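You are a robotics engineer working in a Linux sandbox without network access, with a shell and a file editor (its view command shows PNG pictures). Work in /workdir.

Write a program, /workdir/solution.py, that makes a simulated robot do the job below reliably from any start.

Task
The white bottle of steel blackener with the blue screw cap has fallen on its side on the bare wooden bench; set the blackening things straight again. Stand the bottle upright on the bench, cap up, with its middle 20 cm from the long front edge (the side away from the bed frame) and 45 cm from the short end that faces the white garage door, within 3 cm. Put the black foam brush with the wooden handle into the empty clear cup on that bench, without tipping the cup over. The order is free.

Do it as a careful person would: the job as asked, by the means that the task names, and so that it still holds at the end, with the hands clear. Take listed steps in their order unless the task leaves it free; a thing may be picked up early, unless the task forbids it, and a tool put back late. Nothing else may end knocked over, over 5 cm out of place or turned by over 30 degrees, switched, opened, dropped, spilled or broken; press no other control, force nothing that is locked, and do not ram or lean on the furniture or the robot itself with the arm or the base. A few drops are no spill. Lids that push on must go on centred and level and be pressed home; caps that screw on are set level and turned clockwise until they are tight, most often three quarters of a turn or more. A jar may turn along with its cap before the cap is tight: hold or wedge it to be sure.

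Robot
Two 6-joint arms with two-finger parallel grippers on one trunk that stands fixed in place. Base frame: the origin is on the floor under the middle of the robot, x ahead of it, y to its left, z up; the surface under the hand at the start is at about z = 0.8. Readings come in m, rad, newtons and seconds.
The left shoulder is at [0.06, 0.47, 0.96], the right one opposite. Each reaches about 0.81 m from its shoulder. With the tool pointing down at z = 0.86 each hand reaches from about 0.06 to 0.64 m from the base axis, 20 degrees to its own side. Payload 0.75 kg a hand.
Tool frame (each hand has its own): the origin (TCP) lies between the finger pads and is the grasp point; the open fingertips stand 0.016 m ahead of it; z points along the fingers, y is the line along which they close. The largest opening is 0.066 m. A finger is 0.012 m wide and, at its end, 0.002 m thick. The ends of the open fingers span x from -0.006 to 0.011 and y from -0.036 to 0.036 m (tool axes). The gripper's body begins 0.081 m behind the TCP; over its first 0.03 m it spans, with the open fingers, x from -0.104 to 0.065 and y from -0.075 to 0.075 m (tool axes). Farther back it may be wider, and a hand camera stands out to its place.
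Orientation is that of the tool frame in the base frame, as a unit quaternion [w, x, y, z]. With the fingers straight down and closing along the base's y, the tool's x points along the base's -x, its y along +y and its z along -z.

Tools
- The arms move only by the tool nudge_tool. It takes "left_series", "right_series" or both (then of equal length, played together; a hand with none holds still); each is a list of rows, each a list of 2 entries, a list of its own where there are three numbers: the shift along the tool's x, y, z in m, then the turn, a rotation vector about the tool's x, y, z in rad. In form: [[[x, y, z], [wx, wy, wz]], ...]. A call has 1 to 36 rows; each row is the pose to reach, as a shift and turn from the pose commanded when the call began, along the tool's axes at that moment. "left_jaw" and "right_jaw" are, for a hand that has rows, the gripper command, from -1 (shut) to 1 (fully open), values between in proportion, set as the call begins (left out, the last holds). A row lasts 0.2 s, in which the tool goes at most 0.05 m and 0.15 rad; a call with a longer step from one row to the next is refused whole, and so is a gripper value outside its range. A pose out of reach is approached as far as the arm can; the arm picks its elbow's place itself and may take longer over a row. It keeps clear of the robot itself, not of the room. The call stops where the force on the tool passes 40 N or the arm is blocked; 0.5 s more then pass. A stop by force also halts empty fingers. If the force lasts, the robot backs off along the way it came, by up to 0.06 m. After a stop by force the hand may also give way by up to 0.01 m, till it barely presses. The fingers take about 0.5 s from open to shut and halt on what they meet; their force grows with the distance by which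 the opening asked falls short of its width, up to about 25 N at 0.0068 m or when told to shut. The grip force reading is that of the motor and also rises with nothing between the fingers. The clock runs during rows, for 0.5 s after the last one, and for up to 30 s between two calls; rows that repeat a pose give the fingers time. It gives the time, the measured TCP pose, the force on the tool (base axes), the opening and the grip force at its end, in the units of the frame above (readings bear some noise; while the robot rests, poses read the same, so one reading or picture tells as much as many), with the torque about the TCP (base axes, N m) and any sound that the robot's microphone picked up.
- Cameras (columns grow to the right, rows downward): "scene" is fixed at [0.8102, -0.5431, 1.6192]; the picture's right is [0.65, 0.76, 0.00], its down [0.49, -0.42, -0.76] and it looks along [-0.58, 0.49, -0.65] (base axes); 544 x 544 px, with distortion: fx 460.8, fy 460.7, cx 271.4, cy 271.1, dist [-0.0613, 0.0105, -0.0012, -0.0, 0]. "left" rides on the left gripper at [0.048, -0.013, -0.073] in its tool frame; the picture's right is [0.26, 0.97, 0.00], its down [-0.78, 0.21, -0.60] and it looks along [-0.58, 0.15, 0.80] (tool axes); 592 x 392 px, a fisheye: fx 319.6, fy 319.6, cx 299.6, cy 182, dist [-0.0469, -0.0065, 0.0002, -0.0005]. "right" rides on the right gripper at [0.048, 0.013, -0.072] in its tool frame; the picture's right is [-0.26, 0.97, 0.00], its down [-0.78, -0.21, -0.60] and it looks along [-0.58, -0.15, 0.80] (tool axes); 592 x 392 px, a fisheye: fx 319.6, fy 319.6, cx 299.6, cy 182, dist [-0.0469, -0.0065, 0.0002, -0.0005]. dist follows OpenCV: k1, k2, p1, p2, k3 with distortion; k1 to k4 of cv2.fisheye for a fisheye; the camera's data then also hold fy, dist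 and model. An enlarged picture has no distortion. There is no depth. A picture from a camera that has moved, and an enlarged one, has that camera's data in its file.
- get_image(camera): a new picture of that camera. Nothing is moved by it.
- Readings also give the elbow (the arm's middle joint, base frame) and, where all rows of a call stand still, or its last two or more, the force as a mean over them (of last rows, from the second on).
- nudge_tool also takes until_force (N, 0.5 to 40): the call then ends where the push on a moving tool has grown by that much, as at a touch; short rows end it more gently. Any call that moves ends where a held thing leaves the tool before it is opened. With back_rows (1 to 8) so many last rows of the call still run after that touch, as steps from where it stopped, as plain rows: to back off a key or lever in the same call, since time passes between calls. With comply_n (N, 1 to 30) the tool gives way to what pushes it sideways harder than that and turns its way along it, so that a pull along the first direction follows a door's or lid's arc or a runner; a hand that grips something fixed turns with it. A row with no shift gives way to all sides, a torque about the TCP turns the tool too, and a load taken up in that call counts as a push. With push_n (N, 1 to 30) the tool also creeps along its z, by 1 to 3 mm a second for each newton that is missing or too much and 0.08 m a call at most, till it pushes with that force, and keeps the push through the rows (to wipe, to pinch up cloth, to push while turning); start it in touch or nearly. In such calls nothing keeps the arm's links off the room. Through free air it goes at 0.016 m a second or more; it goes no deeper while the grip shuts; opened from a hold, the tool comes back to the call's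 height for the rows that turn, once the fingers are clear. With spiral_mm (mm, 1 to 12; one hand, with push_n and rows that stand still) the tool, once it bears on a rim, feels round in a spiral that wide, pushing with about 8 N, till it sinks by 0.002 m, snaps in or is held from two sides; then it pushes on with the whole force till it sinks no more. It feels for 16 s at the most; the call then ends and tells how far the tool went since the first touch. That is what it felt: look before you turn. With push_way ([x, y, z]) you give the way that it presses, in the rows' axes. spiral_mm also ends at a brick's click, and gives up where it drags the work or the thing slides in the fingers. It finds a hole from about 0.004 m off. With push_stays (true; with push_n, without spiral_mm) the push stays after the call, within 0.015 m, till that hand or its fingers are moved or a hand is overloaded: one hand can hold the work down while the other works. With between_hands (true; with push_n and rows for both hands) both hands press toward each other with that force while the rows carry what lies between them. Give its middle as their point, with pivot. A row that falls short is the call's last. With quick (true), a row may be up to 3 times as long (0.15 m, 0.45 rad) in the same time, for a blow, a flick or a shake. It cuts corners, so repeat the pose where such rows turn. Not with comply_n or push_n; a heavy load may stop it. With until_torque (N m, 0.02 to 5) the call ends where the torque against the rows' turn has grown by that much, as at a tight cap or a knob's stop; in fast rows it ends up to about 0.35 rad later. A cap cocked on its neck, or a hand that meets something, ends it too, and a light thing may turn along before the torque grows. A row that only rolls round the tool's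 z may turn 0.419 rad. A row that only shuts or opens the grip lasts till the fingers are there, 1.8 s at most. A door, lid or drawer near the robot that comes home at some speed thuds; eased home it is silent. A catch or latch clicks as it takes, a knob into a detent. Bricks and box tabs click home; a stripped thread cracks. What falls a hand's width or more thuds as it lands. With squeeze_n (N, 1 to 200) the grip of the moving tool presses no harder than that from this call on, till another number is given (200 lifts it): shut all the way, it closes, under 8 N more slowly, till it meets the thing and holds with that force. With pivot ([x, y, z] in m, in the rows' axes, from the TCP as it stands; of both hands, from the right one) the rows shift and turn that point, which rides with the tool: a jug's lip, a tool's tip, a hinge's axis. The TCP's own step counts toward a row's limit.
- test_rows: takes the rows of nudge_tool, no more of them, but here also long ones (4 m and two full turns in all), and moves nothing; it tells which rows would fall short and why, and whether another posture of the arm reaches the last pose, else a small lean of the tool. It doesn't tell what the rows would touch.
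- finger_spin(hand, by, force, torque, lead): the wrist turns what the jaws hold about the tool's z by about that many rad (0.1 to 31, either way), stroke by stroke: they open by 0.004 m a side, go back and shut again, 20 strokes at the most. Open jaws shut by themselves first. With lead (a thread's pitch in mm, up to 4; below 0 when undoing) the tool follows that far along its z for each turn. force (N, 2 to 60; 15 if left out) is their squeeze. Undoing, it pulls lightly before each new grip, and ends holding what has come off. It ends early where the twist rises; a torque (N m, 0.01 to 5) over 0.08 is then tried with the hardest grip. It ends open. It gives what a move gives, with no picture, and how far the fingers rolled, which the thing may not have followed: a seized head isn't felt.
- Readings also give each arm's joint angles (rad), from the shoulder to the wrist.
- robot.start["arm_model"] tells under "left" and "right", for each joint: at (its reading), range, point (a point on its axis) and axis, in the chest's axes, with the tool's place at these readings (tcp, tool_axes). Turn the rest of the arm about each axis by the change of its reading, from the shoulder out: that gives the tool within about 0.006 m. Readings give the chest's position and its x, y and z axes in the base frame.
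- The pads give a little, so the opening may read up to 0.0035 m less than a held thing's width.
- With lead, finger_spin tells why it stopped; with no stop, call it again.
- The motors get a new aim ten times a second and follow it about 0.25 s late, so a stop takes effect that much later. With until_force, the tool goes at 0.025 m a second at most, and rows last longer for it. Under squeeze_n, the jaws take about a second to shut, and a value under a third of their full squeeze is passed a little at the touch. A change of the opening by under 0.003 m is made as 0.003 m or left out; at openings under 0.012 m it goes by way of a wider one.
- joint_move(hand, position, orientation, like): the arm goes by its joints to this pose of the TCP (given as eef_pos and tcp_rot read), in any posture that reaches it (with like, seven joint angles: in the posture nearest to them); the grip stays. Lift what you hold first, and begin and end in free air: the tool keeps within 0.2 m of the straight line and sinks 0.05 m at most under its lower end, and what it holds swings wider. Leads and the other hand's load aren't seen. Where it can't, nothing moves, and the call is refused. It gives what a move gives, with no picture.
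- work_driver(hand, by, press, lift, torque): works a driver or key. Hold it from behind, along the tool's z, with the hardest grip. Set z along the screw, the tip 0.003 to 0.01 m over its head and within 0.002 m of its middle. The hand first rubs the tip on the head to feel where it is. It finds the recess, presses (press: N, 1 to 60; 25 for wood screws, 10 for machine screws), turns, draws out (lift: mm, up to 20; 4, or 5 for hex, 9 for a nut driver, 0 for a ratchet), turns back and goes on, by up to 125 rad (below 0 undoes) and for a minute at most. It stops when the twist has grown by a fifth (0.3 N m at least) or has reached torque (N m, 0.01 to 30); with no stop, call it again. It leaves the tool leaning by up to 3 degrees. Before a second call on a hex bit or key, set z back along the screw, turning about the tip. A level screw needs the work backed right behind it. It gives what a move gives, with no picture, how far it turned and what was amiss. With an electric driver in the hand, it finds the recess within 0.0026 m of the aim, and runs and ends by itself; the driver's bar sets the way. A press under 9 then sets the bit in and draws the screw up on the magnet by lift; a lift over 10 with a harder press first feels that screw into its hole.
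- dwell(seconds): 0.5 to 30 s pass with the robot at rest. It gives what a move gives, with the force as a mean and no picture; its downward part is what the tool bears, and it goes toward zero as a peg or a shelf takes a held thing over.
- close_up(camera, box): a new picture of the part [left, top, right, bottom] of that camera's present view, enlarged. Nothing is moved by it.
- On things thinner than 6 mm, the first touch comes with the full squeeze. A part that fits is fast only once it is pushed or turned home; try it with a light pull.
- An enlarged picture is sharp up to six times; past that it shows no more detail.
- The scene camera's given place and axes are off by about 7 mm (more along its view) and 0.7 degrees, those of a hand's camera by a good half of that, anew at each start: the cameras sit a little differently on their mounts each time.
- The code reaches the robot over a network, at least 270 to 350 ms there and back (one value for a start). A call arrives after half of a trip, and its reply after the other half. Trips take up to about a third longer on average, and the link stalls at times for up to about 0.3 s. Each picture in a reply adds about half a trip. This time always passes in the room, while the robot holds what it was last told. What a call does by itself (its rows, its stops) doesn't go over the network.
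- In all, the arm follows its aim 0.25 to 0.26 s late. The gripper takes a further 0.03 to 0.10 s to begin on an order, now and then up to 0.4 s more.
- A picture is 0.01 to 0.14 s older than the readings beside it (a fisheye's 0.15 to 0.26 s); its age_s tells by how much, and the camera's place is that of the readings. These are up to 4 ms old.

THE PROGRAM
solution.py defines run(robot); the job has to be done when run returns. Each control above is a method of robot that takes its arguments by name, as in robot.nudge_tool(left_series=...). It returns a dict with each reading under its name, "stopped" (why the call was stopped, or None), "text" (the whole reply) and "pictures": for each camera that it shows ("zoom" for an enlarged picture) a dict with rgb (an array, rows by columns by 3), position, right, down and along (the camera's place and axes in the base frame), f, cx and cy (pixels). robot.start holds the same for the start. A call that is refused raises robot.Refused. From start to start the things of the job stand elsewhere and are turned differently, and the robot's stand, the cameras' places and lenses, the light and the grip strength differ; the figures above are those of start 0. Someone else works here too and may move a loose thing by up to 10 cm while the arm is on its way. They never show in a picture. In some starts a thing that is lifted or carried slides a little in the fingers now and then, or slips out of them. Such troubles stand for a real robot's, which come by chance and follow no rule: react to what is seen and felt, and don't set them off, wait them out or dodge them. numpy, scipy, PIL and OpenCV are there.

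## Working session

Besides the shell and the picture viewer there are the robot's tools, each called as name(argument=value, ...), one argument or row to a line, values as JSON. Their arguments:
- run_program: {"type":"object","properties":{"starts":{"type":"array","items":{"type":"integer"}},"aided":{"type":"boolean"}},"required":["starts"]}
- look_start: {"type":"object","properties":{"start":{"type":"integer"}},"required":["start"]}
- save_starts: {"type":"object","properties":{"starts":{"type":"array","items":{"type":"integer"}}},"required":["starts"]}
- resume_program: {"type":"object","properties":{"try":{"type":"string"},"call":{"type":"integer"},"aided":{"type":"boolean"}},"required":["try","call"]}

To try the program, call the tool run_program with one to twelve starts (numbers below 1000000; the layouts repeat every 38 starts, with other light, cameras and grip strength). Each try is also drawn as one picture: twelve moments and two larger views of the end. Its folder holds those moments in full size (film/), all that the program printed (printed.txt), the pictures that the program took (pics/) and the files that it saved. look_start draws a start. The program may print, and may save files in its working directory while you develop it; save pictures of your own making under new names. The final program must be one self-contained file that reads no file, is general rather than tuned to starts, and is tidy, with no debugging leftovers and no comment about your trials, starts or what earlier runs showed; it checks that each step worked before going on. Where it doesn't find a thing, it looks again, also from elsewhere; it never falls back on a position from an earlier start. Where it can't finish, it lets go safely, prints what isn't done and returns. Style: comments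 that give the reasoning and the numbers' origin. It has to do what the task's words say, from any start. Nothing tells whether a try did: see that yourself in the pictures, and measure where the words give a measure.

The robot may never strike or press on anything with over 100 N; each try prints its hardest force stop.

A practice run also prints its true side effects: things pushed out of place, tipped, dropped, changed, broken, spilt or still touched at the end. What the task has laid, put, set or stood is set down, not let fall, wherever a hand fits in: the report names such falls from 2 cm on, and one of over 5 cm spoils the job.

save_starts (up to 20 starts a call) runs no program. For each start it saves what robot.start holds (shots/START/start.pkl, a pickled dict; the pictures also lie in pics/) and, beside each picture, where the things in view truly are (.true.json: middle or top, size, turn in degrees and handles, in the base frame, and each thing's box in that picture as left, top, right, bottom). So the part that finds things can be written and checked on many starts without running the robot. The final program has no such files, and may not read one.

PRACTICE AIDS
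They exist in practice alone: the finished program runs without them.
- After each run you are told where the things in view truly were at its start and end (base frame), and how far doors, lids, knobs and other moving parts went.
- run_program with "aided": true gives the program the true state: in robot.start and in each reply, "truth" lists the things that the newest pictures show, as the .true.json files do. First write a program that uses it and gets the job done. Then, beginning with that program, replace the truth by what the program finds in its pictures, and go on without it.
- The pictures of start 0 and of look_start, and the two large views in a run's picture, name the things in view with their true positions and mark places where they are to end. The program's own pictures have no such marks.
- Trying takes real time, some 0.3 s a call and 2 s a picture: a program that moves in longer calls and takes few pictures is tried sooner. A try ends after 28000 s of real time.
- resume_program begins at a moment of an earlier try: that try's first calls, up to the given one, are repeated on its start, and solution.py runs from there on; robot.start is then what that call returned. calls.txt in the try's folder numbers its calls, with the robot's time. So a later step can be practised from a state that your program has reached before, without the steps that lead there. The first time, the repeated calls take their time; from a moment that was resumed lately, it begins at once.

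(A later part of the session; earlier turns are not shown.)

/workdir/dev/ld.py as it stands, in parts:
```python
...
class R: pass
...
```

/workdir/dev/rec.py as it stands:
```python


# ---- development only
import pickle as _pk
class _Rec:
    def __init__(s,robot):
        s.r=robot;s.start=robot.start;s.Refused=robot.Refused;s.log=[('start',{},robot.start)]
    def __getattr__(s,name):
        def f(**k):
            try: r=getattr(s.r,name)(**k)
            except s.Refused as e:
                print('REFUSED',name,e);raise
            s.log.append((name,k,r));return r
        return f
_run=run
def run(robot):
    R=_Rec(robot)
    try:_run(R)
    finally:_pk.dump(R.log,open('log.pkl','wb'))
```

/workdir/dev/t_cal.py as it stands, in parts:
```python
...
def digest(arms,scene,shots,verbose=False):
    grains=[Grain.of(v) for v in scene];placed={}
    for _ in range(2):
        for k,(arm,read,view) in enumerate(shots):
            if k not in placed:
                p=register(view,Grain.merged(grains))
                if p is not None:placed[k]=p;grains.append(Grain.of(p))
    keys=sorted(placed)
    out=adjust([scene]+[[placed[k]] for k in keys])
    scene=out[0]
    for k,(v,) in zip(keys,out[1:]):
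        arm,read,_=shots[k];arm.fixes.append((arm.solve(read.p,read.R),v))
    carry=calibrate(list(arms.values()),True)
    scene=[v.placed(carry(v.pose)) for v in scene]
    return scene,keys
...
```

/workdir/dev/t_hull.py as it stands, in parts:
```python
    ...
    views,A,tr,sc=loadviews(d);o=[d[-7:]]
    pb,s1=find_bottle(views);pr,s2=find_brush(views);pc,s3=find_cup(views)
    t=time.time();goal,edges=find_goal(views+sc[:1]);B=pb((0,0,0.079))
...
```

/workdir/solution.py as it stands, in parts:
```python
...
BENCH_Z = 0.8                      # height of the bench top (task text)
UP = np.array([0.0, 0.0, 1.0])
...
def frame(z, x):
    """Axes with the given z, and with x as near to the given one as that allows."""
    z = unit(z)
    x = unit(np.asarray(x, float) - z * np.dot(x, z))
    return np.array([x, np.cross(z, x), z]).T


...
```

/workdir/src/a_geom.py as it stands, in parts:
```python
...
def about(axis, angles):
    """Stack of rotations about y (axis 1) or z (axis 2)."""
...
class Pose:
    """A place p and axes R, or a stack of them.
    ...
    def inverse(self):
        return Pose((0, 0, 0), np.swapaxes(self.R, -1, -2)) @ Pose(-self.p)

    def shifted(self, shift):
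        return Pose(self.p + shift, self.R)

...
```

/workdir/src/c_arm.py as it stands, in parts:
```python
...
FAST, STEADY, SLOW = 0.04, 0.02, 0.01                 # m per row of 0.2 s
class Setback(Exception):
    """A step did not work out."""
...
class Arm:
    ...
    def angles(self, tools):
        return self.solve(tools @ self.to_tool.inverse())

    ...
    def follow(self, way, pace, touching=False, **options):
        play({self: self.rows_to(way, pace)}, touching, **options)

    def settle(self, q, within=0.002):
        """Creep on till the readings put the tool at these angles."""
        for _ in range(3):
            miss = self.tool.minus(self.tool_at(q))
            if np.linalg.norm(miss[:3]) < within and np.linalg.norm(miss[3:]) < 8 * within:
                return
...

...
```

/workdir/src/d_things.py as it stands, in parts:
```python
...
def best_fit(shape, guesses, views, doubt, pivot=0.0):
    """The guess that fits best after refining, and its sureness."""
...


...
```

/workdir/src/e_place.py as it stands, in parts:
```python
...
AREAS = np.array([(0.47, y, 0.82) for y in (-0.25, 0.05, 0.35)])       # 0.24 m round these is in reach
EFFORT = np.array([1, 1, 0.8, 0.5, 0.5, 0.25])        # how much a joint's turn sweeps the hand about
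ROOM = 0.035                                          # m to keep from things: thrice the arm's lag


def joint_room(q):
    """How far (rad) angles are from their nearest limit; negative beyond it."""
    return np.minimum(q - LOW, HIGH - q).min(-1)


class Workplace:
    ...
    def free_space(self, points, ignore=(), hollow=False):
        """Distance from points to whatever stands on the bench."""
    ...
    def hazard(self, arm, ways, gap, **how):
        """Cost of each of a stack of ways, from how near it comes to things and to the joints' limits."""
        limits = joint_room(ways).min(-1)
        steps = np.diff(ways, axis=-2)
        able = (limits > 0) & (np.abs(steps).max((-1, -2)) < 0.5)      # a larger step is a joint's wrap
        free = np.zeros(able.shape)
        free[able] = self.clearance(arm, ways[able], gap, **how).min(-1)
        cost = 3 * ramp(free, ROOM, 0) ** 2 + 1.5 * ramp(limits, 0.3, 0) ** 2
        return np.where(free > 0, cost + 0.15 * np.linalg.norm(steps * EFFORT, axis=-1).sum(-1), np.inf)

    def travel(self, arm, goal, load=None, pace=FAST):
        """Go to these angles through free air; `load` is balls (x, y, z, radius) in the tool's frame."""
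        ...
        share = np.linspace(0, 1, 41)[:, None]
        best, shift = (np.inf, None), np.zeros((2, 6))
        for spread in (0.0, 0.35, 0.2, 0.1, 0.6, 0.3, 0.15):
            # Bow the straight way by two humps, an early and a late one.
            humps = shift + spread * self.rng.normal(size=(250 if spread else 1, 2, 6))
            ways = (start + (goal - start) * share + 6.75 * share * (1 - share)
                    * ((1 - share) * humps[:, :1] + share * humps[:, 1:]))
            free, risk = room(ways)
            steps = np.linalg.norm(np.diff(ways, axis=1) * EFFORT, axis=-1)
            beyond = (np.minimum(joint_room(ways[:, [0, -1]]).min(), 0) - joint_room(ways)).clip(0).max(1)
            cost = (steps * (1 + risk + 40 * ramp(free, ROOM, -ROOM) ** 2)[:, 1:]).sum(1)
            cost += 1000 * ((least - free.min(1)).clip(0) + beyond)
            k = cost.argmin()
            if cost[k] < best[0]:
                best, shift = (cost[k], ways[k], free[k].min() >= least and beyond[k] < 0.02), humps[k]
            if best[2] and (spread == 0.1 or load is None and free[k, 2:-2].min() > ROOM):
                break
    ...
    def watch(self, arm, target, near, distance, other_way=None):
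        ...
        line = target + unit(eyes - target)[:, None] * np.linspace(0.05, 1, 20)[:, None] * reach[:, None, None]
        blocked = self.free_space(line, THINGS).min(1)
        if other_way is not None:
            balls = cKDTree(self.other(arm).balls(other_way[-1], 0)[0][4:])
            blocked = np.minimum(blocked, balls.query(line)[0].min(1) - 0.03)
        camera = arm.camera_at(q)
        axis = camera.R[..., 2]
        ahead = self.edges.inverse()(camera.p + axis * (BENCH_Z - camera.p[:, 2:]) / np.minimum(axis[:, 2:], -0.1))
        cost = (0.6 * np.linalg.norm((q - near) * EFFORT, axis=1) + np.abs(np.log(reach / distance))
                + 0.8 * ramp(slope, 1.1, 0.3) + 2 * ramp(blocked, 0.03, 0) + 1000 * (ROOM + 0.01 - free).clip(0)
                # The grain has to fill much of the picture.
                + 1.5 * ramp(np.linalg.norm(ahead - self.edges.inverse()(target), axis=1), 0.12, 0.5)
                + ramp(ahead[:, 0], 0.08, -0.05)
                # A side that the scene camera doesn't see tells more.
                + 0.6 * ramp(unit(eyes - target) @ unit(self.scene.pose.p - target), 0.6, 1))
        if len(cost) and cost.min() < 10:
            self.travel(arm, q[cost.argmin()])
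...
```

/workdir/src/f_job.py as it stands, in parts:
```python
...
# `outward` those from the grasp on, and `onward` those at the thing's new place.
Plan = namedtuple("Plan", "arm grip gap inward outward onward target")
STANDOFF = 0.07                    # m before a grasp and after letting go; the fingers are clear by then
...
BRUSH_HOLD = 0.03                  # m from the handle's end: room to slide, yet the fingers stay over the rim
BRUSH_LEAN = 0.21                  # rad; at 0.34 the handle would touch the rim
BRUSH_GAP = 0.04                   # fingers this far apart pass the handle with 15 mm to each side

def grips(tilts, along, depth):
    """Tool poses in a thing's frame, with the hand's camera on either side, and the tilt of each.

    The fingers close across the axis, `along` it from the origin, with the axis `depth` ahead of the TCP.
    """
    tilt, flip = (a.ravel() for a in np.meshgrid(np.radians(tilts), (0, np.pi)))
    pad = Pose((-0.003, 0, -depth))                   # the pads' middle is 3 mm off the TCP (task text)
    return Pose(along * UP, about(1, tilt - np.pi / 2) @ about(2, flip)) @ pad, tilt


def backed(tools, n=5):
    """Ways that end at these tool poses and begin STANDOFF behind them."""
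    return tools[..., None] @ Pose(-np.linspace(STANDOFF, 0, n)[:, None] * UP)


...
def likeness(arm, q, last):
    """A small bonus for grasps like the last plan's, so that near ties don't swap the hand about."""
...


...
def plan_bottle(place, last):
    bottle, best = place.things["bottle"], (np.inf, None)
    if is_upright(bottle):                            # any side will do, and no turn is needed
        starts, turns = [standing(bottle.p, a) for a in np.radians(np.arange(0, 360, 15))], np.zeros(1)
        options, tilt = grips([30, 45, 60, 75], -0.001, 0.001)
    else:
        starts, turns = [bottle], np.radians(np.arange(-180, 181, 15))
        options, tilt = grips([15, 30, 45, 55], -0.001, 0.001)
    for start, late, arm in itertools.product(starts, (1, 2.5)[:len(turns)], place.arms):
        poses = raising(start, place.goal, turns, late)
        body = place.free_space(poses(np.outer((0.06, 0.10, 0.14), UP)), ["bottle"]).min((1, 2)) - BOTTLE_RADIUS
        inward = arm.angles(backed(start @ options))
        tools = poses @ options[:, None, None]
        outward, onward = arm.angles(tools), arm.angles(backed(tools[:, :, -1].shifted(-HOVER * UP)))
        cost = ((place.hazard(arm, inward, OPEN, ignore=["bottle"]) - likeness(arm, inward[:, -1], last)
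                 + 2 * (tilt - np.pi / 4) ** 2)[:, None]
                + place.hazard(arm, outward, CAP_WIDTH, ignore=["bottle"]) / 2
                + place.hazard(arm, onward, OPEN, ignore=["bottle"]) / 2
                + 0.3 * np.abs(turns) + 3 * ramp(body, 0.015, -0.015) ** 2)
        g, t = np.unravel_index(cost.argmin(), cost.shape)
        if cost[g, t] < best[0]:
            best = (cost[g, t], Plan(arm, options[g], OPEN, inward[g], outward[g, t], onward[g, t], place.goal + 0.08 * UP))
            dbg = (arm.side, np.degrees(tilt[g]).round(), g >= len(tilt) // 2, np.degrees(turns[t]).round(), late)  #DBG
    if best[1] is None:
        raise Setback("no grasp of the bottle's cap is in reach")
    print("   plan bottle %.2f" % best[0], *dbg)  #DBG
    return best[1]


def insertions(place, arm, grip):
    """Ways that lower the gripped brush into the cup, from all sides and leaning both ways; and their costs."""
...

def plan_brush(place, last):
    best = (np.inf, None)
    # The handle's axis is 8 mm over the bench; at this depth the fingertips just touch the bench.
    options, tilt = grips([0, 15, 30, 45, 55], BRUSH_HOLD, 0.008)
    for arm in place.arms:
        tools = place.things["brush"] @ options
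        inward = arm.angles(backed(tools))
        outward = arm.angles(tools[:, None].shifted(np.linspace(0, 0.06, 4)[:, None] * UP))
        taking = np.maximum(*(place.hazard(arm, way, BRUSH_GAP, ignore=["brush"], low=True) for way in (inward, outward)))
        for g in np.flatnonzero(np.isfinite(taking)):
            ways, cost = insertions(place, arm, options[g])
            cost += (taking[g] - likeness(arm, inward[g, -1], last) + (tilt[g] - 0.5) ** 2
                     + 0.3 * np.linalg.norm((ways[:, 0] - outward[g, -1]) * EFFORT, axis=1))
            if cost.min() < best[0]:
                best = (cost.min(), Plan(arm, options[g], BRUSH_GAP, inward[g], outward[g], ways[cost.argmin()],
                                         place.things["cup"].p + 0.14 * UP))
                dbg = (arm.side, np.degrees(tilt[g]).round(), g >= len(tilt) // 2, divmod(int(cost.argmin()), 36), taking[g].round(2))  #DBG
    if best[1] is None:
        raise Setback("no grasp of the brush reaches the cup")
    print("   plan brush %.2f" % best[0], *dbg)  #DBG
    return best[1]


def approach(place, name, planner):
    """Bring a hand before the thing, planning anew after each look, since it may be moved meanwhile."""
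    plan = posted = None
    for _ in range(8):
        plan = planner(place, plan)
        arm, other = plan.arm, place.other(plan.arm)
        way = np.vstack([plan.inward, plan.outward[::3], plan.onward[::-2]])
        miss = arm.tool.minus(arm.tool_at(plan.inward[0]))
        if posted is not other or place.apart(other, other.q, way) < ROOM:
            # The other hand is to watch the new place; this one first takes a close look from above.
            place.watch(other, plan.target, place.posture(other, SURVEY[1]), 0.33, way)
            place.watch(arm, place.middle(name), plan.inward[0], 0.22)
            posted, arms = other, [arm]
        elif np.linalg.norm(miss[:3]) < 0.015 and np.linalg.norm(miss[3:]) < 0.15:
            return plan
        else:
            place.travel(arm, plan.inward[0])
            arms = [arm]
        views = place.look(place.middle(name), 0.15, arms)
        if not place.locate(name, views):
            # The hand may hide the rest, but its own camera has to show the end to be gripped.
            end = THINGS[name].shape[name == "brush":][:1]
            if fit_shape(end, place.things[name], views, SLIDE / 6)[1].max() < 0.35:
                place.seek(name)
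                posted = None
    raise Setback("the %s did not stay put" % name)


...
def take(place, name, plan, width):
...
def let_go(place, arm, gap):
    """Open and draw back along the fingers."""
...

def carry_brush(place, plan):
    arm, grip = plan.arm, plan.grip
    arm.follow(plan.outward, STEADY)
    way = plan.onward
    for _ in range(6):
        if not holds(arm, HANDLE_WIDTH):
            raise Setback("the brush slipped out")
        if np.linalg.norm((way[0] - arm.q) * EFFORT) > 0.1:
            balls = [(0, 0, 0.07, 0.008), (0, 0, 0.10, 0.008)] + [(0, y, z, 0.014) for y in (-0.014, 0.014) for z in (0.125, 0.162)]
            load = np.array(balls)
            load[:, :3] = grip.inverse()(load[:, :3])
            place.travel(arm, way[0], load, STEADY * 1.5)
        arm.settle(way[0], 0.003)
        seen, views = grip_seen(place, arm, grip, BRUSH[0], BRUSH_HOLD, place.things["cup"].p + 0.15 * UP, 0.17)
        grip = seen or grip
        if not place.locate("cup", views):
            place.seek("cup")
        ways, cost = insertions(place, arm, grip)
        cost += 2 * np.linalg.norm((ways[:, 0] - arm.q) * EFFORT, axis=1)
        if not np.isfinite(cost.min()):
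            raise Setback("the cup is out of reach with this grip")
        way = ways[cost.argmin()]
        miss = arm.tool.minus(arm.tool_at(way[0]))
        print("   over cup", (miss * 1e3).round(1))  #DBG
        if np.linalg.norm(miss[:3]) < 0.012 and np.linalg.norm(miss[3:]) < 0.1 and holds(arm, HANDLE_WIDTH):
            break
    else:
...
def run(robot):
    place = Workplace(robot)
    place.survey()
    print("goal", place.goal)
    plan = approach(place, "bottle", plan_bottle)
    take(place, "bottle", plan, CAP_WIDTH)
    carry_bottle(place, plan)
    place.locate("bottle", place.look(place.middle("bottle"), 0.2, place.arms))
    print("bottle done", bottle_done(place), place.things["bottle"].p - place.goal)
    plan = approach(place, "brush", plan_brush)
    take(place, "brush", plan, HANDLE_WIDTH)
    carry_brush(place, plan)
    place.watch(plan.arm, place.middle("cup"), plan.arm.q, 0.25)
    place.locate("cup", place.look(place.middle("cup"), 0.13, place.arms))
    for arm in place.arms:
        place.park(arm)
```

```bash
cd /workdir && python - <<'E'
s=open('src/f_job.py').read()
i=s.index('def grips(');j=s.index('def backed(')
s=s[:i]+'''def grips(tilts, along, depth):
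    """Tool poses in a thing's frame, with the hand's camera on either side, and the tilt of each.

    The fingers close across the axis, `along` it from the origin, with the axis `depth` ahead of the TCP.
    """
    tilt, flip, along = (a.ravel() for a in np.meshgrid(np.radians(tilts), (0, np.pi), along))
    pad = Pose((-0.003, 0, -depth))                   # the pads' middle is 3 mm off the TCP (task text)
    return Pose(along[:, None] * UP, about(1, tilt - np.pi / 2) @ about(2, flip)) @ pad, tilt


'''+s[j:]
i=s.index('def plan_brush(');j=s.index('def approach(')
s=s[:i]+'''def brush_grasps(place, arm, tools):
    """Ways in to the brush and up from it, for tool poses on its handle; and their costs."""
    inward = arm.angles(backed(tools))
    outward = arm.angles(tools[..., None].shifted(np.linspace(0, 0.06, 4)[:, None] * UP))
    cost = np.maximum(*(place.hazard(arm, way, BRUSH_GAP, ignore=["brush"], low=True) for way in (inward, outward)))
    return inward, outward, cost


def open_spots(place):
    """Poses in which the brush could lie well on the bench and clear of everything."""
    x, y, direction = (a.ravel() for a in np.meshgrid(
        np.arange(0.07, 0.3, 0.045), np.arange(-1.2, -0.4, 0.045), np.radians(np.arange(0, 360, 30))))
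    poses = rod(place.edges(np.stack([x, y, 0 * x + 0.008], -1)), direction)
    line = poses(np.outer(np.linspace(0, BRUSH_LENGTH, 8), UP))
    return poses[(place.free_space(line, ["brush"]).min(1) > 0.045) & (place.edges.inverse()(line)[..., 0].min(1) > 0.05)]


def plan_brush(place, last):
    """A grasp that brings the brush into the cup, or else one that first lays it somewhere handier."""
    brush, cup = place.things["brush"], place.things["cup"]
    options, tilt = grips([0, 15, 30, 45], BRUSH_HOLD, BRUSH_DEPTH)
    spots_, best = open_spots(place), (np.inf, None)
    from_spot = np.full(len(spots_.p), np.inf)
    for arm in place.arms:
        inward, outward, taking = brush_grasps(place, arm, brush @ options)
        later = brush_grasps(place, arm, spots_[:, None] @ options)[2]
        for g in range(len(tilt)):
            ways, cost = insertions(place, arm, options[g])
            from_spot = np.minimum(from_spot, later[:, g] + cost.min())
            cost += taking[g] - likeness(arm, inward[g, -1], last) + 0.3 * effort(ways[:, 0] - outward[g, -1])
            if cost.min() < best[0]:
                best = (cost.min(), Plan(arm, options[g], BRUSH_GAP, inward[g], outward[g], ways[cost.argmin()],
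                                         cup.p + 0.14 * UP, True))
                dbg = (arm.side, np.degrees(tilt[g]).round(), g >= len(tilt) // 2, divmod(int(cost.argmin()), 36), taking[g].round(2))  #DBG
    # For laying it elsewhere any part of the handle will do, and the hand may lean either way.
    options, tilt = grips(np.arange(-45, 46, 15), (0.03, 0.055, 0.08), BRUSH_DEPTH)
    handy = np.argsort(from_spot + 2 * np.linalg.norm(spots_.p - brush.p, axis=1))[:120]
    for arm in place.arms:
        inward, outward, taking = brush_grasps(place, arm, brush @ options)
        _, laying, cost = brush_grasps(place, arm, spots_[handy, None] @ options)
        cost += (taking - likeness(arm, inward[:, -1], last) + 0.3 * tilt ** 2 + from_spot[handy, None]
                 + 0.4 * effort(laying[:, :, -1] - outward[:, -1]) + 1.0)      # the 1.0 is for handling it twice
        k, g = np.unravel_index(cost.argmin(), cost.shape)
        if cost[k, g] < best[0]:
            best = (cost[k, g], Plan(arm, options[g], BRUSH_GAP, inward[g], outward[g], laying[k, g, ::-1],
                                     spots_[handy[k]](0.085 * UP), False))
            dbg = ("SHIFT", arm.side, np.degrees(tilt[g]).round(), options[g].p[2].round(2), taking[g].round(2), spots_[handy[k]].p[:2], spots_[handy[k]].R[:2, 2].round(1))  #DBG
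    if best[1] is None:
        raise Setback("no grasp of the brush is in reach")
    print("   plan brush %.2f" % best[0], *dbg)  #DBG
    return best[1]


'''+s[j:]
s=s.replace('"arm grip gap inward outward onward target")','"arm grip gap inward outward onward target final")')
s=s.replace("place.goal + 0.08 * UP))","place.goal + 0.08 * UP, True))")
s=s.replace('''BRUSH_LEAN =''','''BRUSH_DEPTH = 0.008                # the handle's axis is 8 mm up, so with this the fingertips just touch the bench
BRUSH_LEAN =''')
s=s.replace("np.linalg.norm((way[0] - arm.q) * EFFORT)","effort(way[0] - arm.q)").replace("np.linalg.norm((ways[:, 0] - arm.q) * EFFORT, axis=1)","effort(ways[:, 0] - arm.q)")
open('src/f_job.py','w').write(s)
s=open('src/e_place.py').read()
s=s.replace('''EFFORT = np.array([1, 1, 0.8, 0.5, 0.5, 0.25])        # how much a joint's turn sweeps the hand about
''','')
s=s.replace('''def joint_room(q):''','''def effort(change):
    """Size of a change of angles, each joint weighed by how much it sweeps the hand about."""
    return np.linalg.norm(change * (1, 1, 0.8, 0.5, 0.5, 0.25), axis=-1)


def joint_room(q):''')
s=s.replace("np.linalg.norm(steps * EFFORT, axis=-1)","effort(steps)").replace("np.linalg.norm(np.diff(ways, axis=1) * EFFORT, axis=-1)","effort(np.diff(ways, axis=1))").replace("np.linalg.norm((q - near) * EFFORT, axis=1)","effort(q - near)")
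open('src/e_place.py','w').write(s)
s=open('dev/t_hull.py').read()
s=s.replace("pb,s1=find_bottle(views);pr,s2=find_brush(views);pc,s3=find_cup(views)","(pb,s1),(pr,s2),(pc,s3)=[best_fit(k.shape,k.guesses(views),views,k.doubt,k.middle) for k in THINGS.values()]")
open('dev/t_hull.py','w').write(s)
E
grep -n EFFORT src/*.py; python dev/t_hull.py 8 && python dev/t_plan.py | sed 's/   */ /g'
```

```text
_start8 sure 0.75 0.85 0.51 goal-B [-16.7 133. ] yaw -0.25 t0.3 t0.3
0 plan bottle 1.27 left 45.0 True -15.0 1 plan brush 1.28 right 15.0 True (1, 17) 0.28 t0.2
1 plan bottle 1.26 left 45.0 True -15.0 1 plan brush 2.09 left 30.0 True (0, 16) 0.99 t0.3
2 plan bottle 1.31 left 45.0 True -15.0 1 plan brush 1.36 right 0.0 True (1, 28) 0.12 t0.2
3 plan bottle 1.31 left 45.0 True -15.0 1 plan brush 1.97 SHIFT right 0.0 0.06 0.03 [ 0.377 -0.093] [0. 1.] t0.2
4 plan bottle 2.21 left 30.0 True -75.0 1 plan brush 2.13 SHIFT right -15.0 0.08 0.03 [ 0.427 -0.368] [-0. -1.] t0.2
5 plan bottle 1.41 left 45.0 True -30.0 1 plan brush 1.02 right 15.0 True (1, 17) 0.03 t0.2
6 plan bottle 1.31 left 45.0 True -15.0 1 plan brush 1.19 right 0.0 True (1, 14) 0.02 t0.2
7 plan bottle 1.31 left 45.0 True -15.0 1 plan brush 1.89 SHIFT right -15.0 0.08 0.03 [ 0.377 -0.093] [-0. -1.] t0.2
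8 plan bottle 1.27 left 45.0 True -15.0 1 plan brush 1.12 right 30.0 False (0, 14) 0.17 t0.2
9 plan bottle 1.50 left 45.0 True -45.0 1 plan brush 1.03 right 15.0 True (1, 17) 0.04 t0.2
10 plan bottle 1.34 left 45.0 True -30.0 1 plan brush 1.32 right 0.0 True (1, 16) 0.03 t0.3
11 plan bottle 1.34 left 45.0 True -30.0 1 plan brush 2.08 SHIFT right 0.0 0.06 0.02 [ 0.467 -0.413] [-0.5 0.9] t0.2
12 plan bottle 1.35 left 45.0 True -30.0 1 plan brush 1.07 right 15.0 True (1, 28) 0.03 t0.2
13 plan bottle 1.31 left 45.0 True -15.0 1 plan brush 2.21 SHIFT right -15.0 0.05 0.04 [ 0.377 -0.048] [-0. -1.] t0.2
14 plan bottle 1.26 left 45.0 True -15.0 1 plan brush 1.41 right 0.0 True (1, 15) 0.24 t0.2
15 plan bottle 1.41 left 45.0 True -30.0 1 plan brush 1.08 right 15.0 True (1, 18) 0.03 t0.2
16 plan bottle 1.31 left 45.0 True -15.0 1 plan brush 2.19 SHIFT left 0.0 0.08 0.11 [ 0.377 -0.003] [0. 1.] t0.2
17 plan bottle 1.35 left 45.0 True -30.0 1 plan brush 1.90 SHIFT right -15.0 0.08 0.03 [ 0.512 -0.369] [-0.9 0.5] t0.2
18 plan bottle 1.41 left 45.0 True -30.0 1 plan brush 3.25 SHIFT right -30.0 0.09 0.97 [ 0.562 -0.408] [-0.9 0.5] t0.2
19 plan bottle 1.29 left 45.0 True -15.0 1 plan brush 1.05 right 30.0 True (0, 25) 0.04 t0.2
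20 plan bottle 2.19 left 30.0 True -75.0 1 plan brush 1.85 right 0.0 True (1, 27) 0.59 t0.2
21 plan bottle 1.31 left 45.0 True -15.0 1 plan brush 1.06 right 15.0 True (1, 28) 0.03 t0.3
22 plan bottle 1.31 left 45.0 True -15.0 1 plan brush 1.78 left 30.0 True (0, 15) 0.15 t0.2
23 plan bottle 1.26 left 45.0 True -15.0 1 plan brush 1.95 SHIFT right 0.0 0.05 0.02 [ 0.327 -0.088] [ 0.5 -0.9] t0.3
24 plan bottle 1.25 left 45.0 True -15.0 1 plan brush 1.05 right 15.0 True (1, 18) 0.03 t0.2
25 plan bottle 1.25 left 45.0 True -15.0 1 plan brush 1.80 right 45.0 True (0, 26) 0.84 t0.2
26 plan bottle 1.28 left 45.0 True -15.0 1 plan brush 1.68 right 15.0 False (1, 25) 0.03 t0.3
27 plan bottle 1.34 left 45.0 True -30.0 1 plan brush 2.14 SHIFT right 0.0 0.08 0.02 [ 0.377 -0.053] [-0. -1.] t0.2
28 plan bottle 1.31 left 45.0 True -15.0 1 plan brush 1.95 right 0.0 True (1, 14) 0.78 t0.2
29 plan bottle 1.41 left 45.0 True -30.0 1 plan brush 2.04 SHIFT right -15.0 0.08 0.02 [ 0.427 -0.183] [ 0.5 -0.9] t0.2
30 plan bottle 1.25 left 45.0 True -15.0 1 plan brush 1.05 right 15.0 True (1, 18) 0.04 t0.2
31 plan bottle 1.34 left 45.0 True -30.0 1 plan brush 1.54 right 15.0 True (1, 24) 0.48 t0.2
32 plan bottle 1.35 left 45.0 True -30.0 1 plan brush 1.90 SHIFT right 0.0 0.08 0.03 [ 0.377 -0.324] [0. 1.] t0.2
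33 plan bottle 1.27 left 45.0 True -15.0 1 plan brush 1.35 right 0.0 True (1, 14) 0.17 t0.2
34 plan bottle 1.31 left 45.0 True -15.0 1 plan brush 1.99 SHIFT right 0.0 0.08 0.02 [ 0.377 -0.363] [0. 1.] t0.2
35 plan bottle 1.28 left 45.0 True -15.0 1 plan brush 1.87 right 0.0 True (1, 26) 0.59 t0.3
36 plan bottle 1.29 left 45.0 True -15.0 1 plan brush 1.19 left 30.0 True (0, 15) 0.03 t0.2
37 plan bottle 1.41 left 45.0 True -30.0 1 plan brush 1.04 right 15.0 True (1, 18) 0.03 t0.2
```

```bash
cd /workdir && python - <<'E'
s=open('src/f_job.py').read()
s=s.replace("+ 1.0)      # the 1.0 is for handling it twice","+ 1.6)      # the 1.6 is for handling it twice")
s=s.replace('''def carry_brush(place, plan):
    arm, grip = plan.arm, plan.grip
    arm.follow(plan.outward, STEADY)
''','''def brush_load(grip):
    """Balls that cover the gripped brush, in the tool's frame."""
    balls = np.array([(0, 0, z, 0.007) for z in (0.005, 0.04, 0.07, 0.10)]
                     + [(0, y, z, 0.014) for y in (-0.014, 0.014) for z in (0.125, 0.162)])
    return np.c_[grip.inverse()(balls[:, :3]), balls[:, 3]]


def lay_brush(place, plan, way):
    """Carry the brush to the head of a way down to the bench, and lay it there."""
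    arm = plan.arm
    place.travel(arm, way[0], brush_load(plan.grip), STEADY)
    arm.follow(way[:-1], STEADY)
    arm.settle(way[-2], 0.003)
    arm.follow(way[-1:], SLOW, touching=True)
    laid = arm.tool @ plan.grip.inverse()
    let_go(place, arm, BRUSH_GAP)
    place.things["brush"] = rod(np.r_[laid.p[:2], BENCH_Z + BRUSH_DEPTH], np.arctan2(laid.R[1, 2], laid.R[0, 2]))


def carry_brush(place, plan):
    arm, grip = plan.arm, plan.grip
    arm.follow(plan.outward, STEADY)
    if not plan.final:
        return lay_brush(place, plan, plan.onward)
''')
i=s.index("            balls = [(0, 0, 0.07, 0.008)");j=s.index("        arm.settle(way[0], 0.003)")
s=s[:i]+"            place.travel(arm, way[0], brush_load(grip), STEADY * 1.5)\n"+s[j:]
s=s.replace('''    plan = approach(place, "brush", plan_brush)
    take(place, "brush", plan, HANDLE_WIDTH)
    carry_brush(place, plan)
''','''    for _ in range(2):
        plan = approach(place, "brush", plan_brush)
        take(place, "brush", plan, HANDLE_WIDTH)
        carry_brush(place, plan)
        if plan.final:
            break
''')
open('src/f_job.py','w').write(s)
E
cat > dev/build.sh <<'E'
cd /workdir; { cat src/?_*.py; echo 'np.set_printoptions(precision=3,suppress=True,linewidth=200)'; cat dev/rec.py; } > solution.py; python -m pyflakes solution.py 2>/dev/null || python -c "compile(open('solution.py').read(),'s','exec')"
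E
sh dev/build.sh
```

```text
(no output)
```

run_program(
  starts=[0],
  aided=true,
)

```text
start 0: the program crashed; ended at 118 s after 56 calls; force stops 0; side effects: none; picture: runs/011_start0/film.png
truly, at the start (base frame, m): blackener bottle middle [0.473, 0.167, 0.835], turned 1.0 degrees; bare bench top top [0.655, 0.085, 0.8], turned -90.0 degrees; foam brush middle [0.331, -0.151, 0.808], turned 70.0 degrees; mixing cup middle [0.465, -0.217, 0.862], turned 89.0 degrees; bottle cap middle [0.473, 0.246, 0.835], turned 1.0 degrees; hammer-in insert middle [0.58, -0.45, 0.819], turned -83.0 degrees; hammer-in insert middle [0.57, -0.37, 0.819], turned -102.0 degrees
truly, at the end (base frame, m): blackener bottle middle [0.454, 0.298, 0.884], turned -93.0 degrees; bare bench top top [0.655, 0.085, 0.8], turned -90.0 degrees; foam brush middle [0.355, -0.098, 0.808], turned 70.0 degrees; mixing cup middle [0.465, -0.217, 0.862], turned 89.0 degrees; levelling foot middle [0.64, 0.08, 1.017], turned -90.0 degrees; steel centre leg middle [0.465, 0.005, 0.9], turned -90.0 degrees; hammer-in insert middle [0.64, 0.08, 0.991], turned -90.0 degrees; hammer-in insert middle [0.58, -0.29, 0.819], turned -70.0 degrees; hammer-in insert middle [0.57, -0.37, 0.819], turned -102.0 degrees; bottle cap middle [0.454, 0.298, 0.963], turned -93.0 degrees; 14 mm spanner middle [0.63, -0.19, 0.804], turned -5.0 degrees; hammer-in insert middle [0.58, -0.45, 0.819], turned -83.0 degrees; hammer-in insert middle [0.655, -0.33, 0.819], turned -115.0 degrees; steel centre leg middle [0.64, 0.08, 0.9], turned -90.0 degrees; levelling foot middle [0.755, -0.201, 0.827], turned -90.0 degrees
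835]), array([ 0.02, -1.  ,  0.  ]))
   brush sure 0.55 (array([ 0.302, -0.232,  0.808]), array([0.34, 0.94, 0.  ]))
   cup sure 0.47 (array([ 0.469, -0.21 ,  0.8  ]), array([0., 0., 1.]))
goal [0.448 0.304 0.8  ]
   plan bottle 2.22 left 45.0 True -15.0 2.5
   fix left (array([-1. , -0.6, -1.4, -2. ,  2.5, -4.2]), np.int64(91), 0.4)
   bottle sure 0.76 (array([0.468, 0.25 , 0.835]), array([ 0.02, -1.  ,  0.  ]))
   plan bottle 1.80 left 45.0 True -15.0 2.5
   fix left (array([-3.4,  0.5, -2.5,  2.6,  7. ,  3. ]), np.int64(87), 0.5)
   bottle sure 0.57 (array([0.468, 0.251, 0.835]), array([ 0.02, -1.  ,  0.  ]))
   plan bottle 1.71 left 45.0 True -15.0 2.5
   at grasp [-0.3 -0.2 -0.3  1.   2.5  6. ]
   gap 0.0311
   fix right (array([-3.4, -2.3,  1.4, 15.7,  5.7,  9.8]), np.int64(177), 0.6)
   in hand sure 0.47 [ -0.  -5.   2. 150. -45. -54.] [0.445 0.298 0.973] [ 0.028  0.148 -0.989]
   fix right (array([-1.8, -1.6,  1.1, 12.2,  4.4,  6.6]), np.int64(178), 0.6)
   in hand sure 0.58 [-0. -1.  1.  3. -4. -7.] [0.449 0.303 0.974] [ 0.002  0.003 -1.   ]
   down [ -0.1   0.1   8.2  -9.8 -11.7   2.5]
   fix left (array([ 0.5, -0.8,  0.1, -2.6,  2.2, -0.9]), np.int64(148), 0.3)
   fix right (array([-0.2, -0.2,  0.4,  4.6,  3. ,  2.1]), np.int64(185), 0.5)
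   bottle sure 0.75 (array([0.449, 0.301, 0.963]), array([ 0.,  0., -1.]))
bottle done True [ 0.001 -0.003  0.163]
   plan brush 1.25 right 15.0 True (1, 17) 0.25
   fix right (array([ 0.5, -0.8, -0.6, -3.7,  0.7,  3.1]), np.int64(119), 0.3)
   brush sure 0.75 (array([ 0.302, -0.233,  0.808]), array([0.33, 0.94, 0.  ]))
   plan brush 0.64 right 15.0 True (1, 17) 0.24
   fix right (array([-0.8, -0.2, -1. ,  2. ,  4.5,  3. ]), np.int64(172), 0.3)
   brush sure 0.80 (array([ 0.302, -0.231,  0.808]), array([0.34, 0.94, 0.  ]))
   plan brush 0.64 right 15.0 True (1, 17) 0.23
   at grasp [-0.4 -2.7  3.  -5.2  3.9 -6.1]
   gap 0.0
Traceback (most recent call last):
  File "solution.py", line 1599, in run
    try:_run(R)
        ~~~~^^^
  File "solution.py", line 1573, in run
    take(place, "brush", plan, HANDLE_WIDTH)
    ~~~~^^^^^^^^^^^^^^^^^^^^^^^^^^^^^^^^^^^^
  File "solution.py", line 1440, in take
    raise Setback("the fingers missed the %s" % name)
<run_path>.Setback: the fingers missed the brush
```

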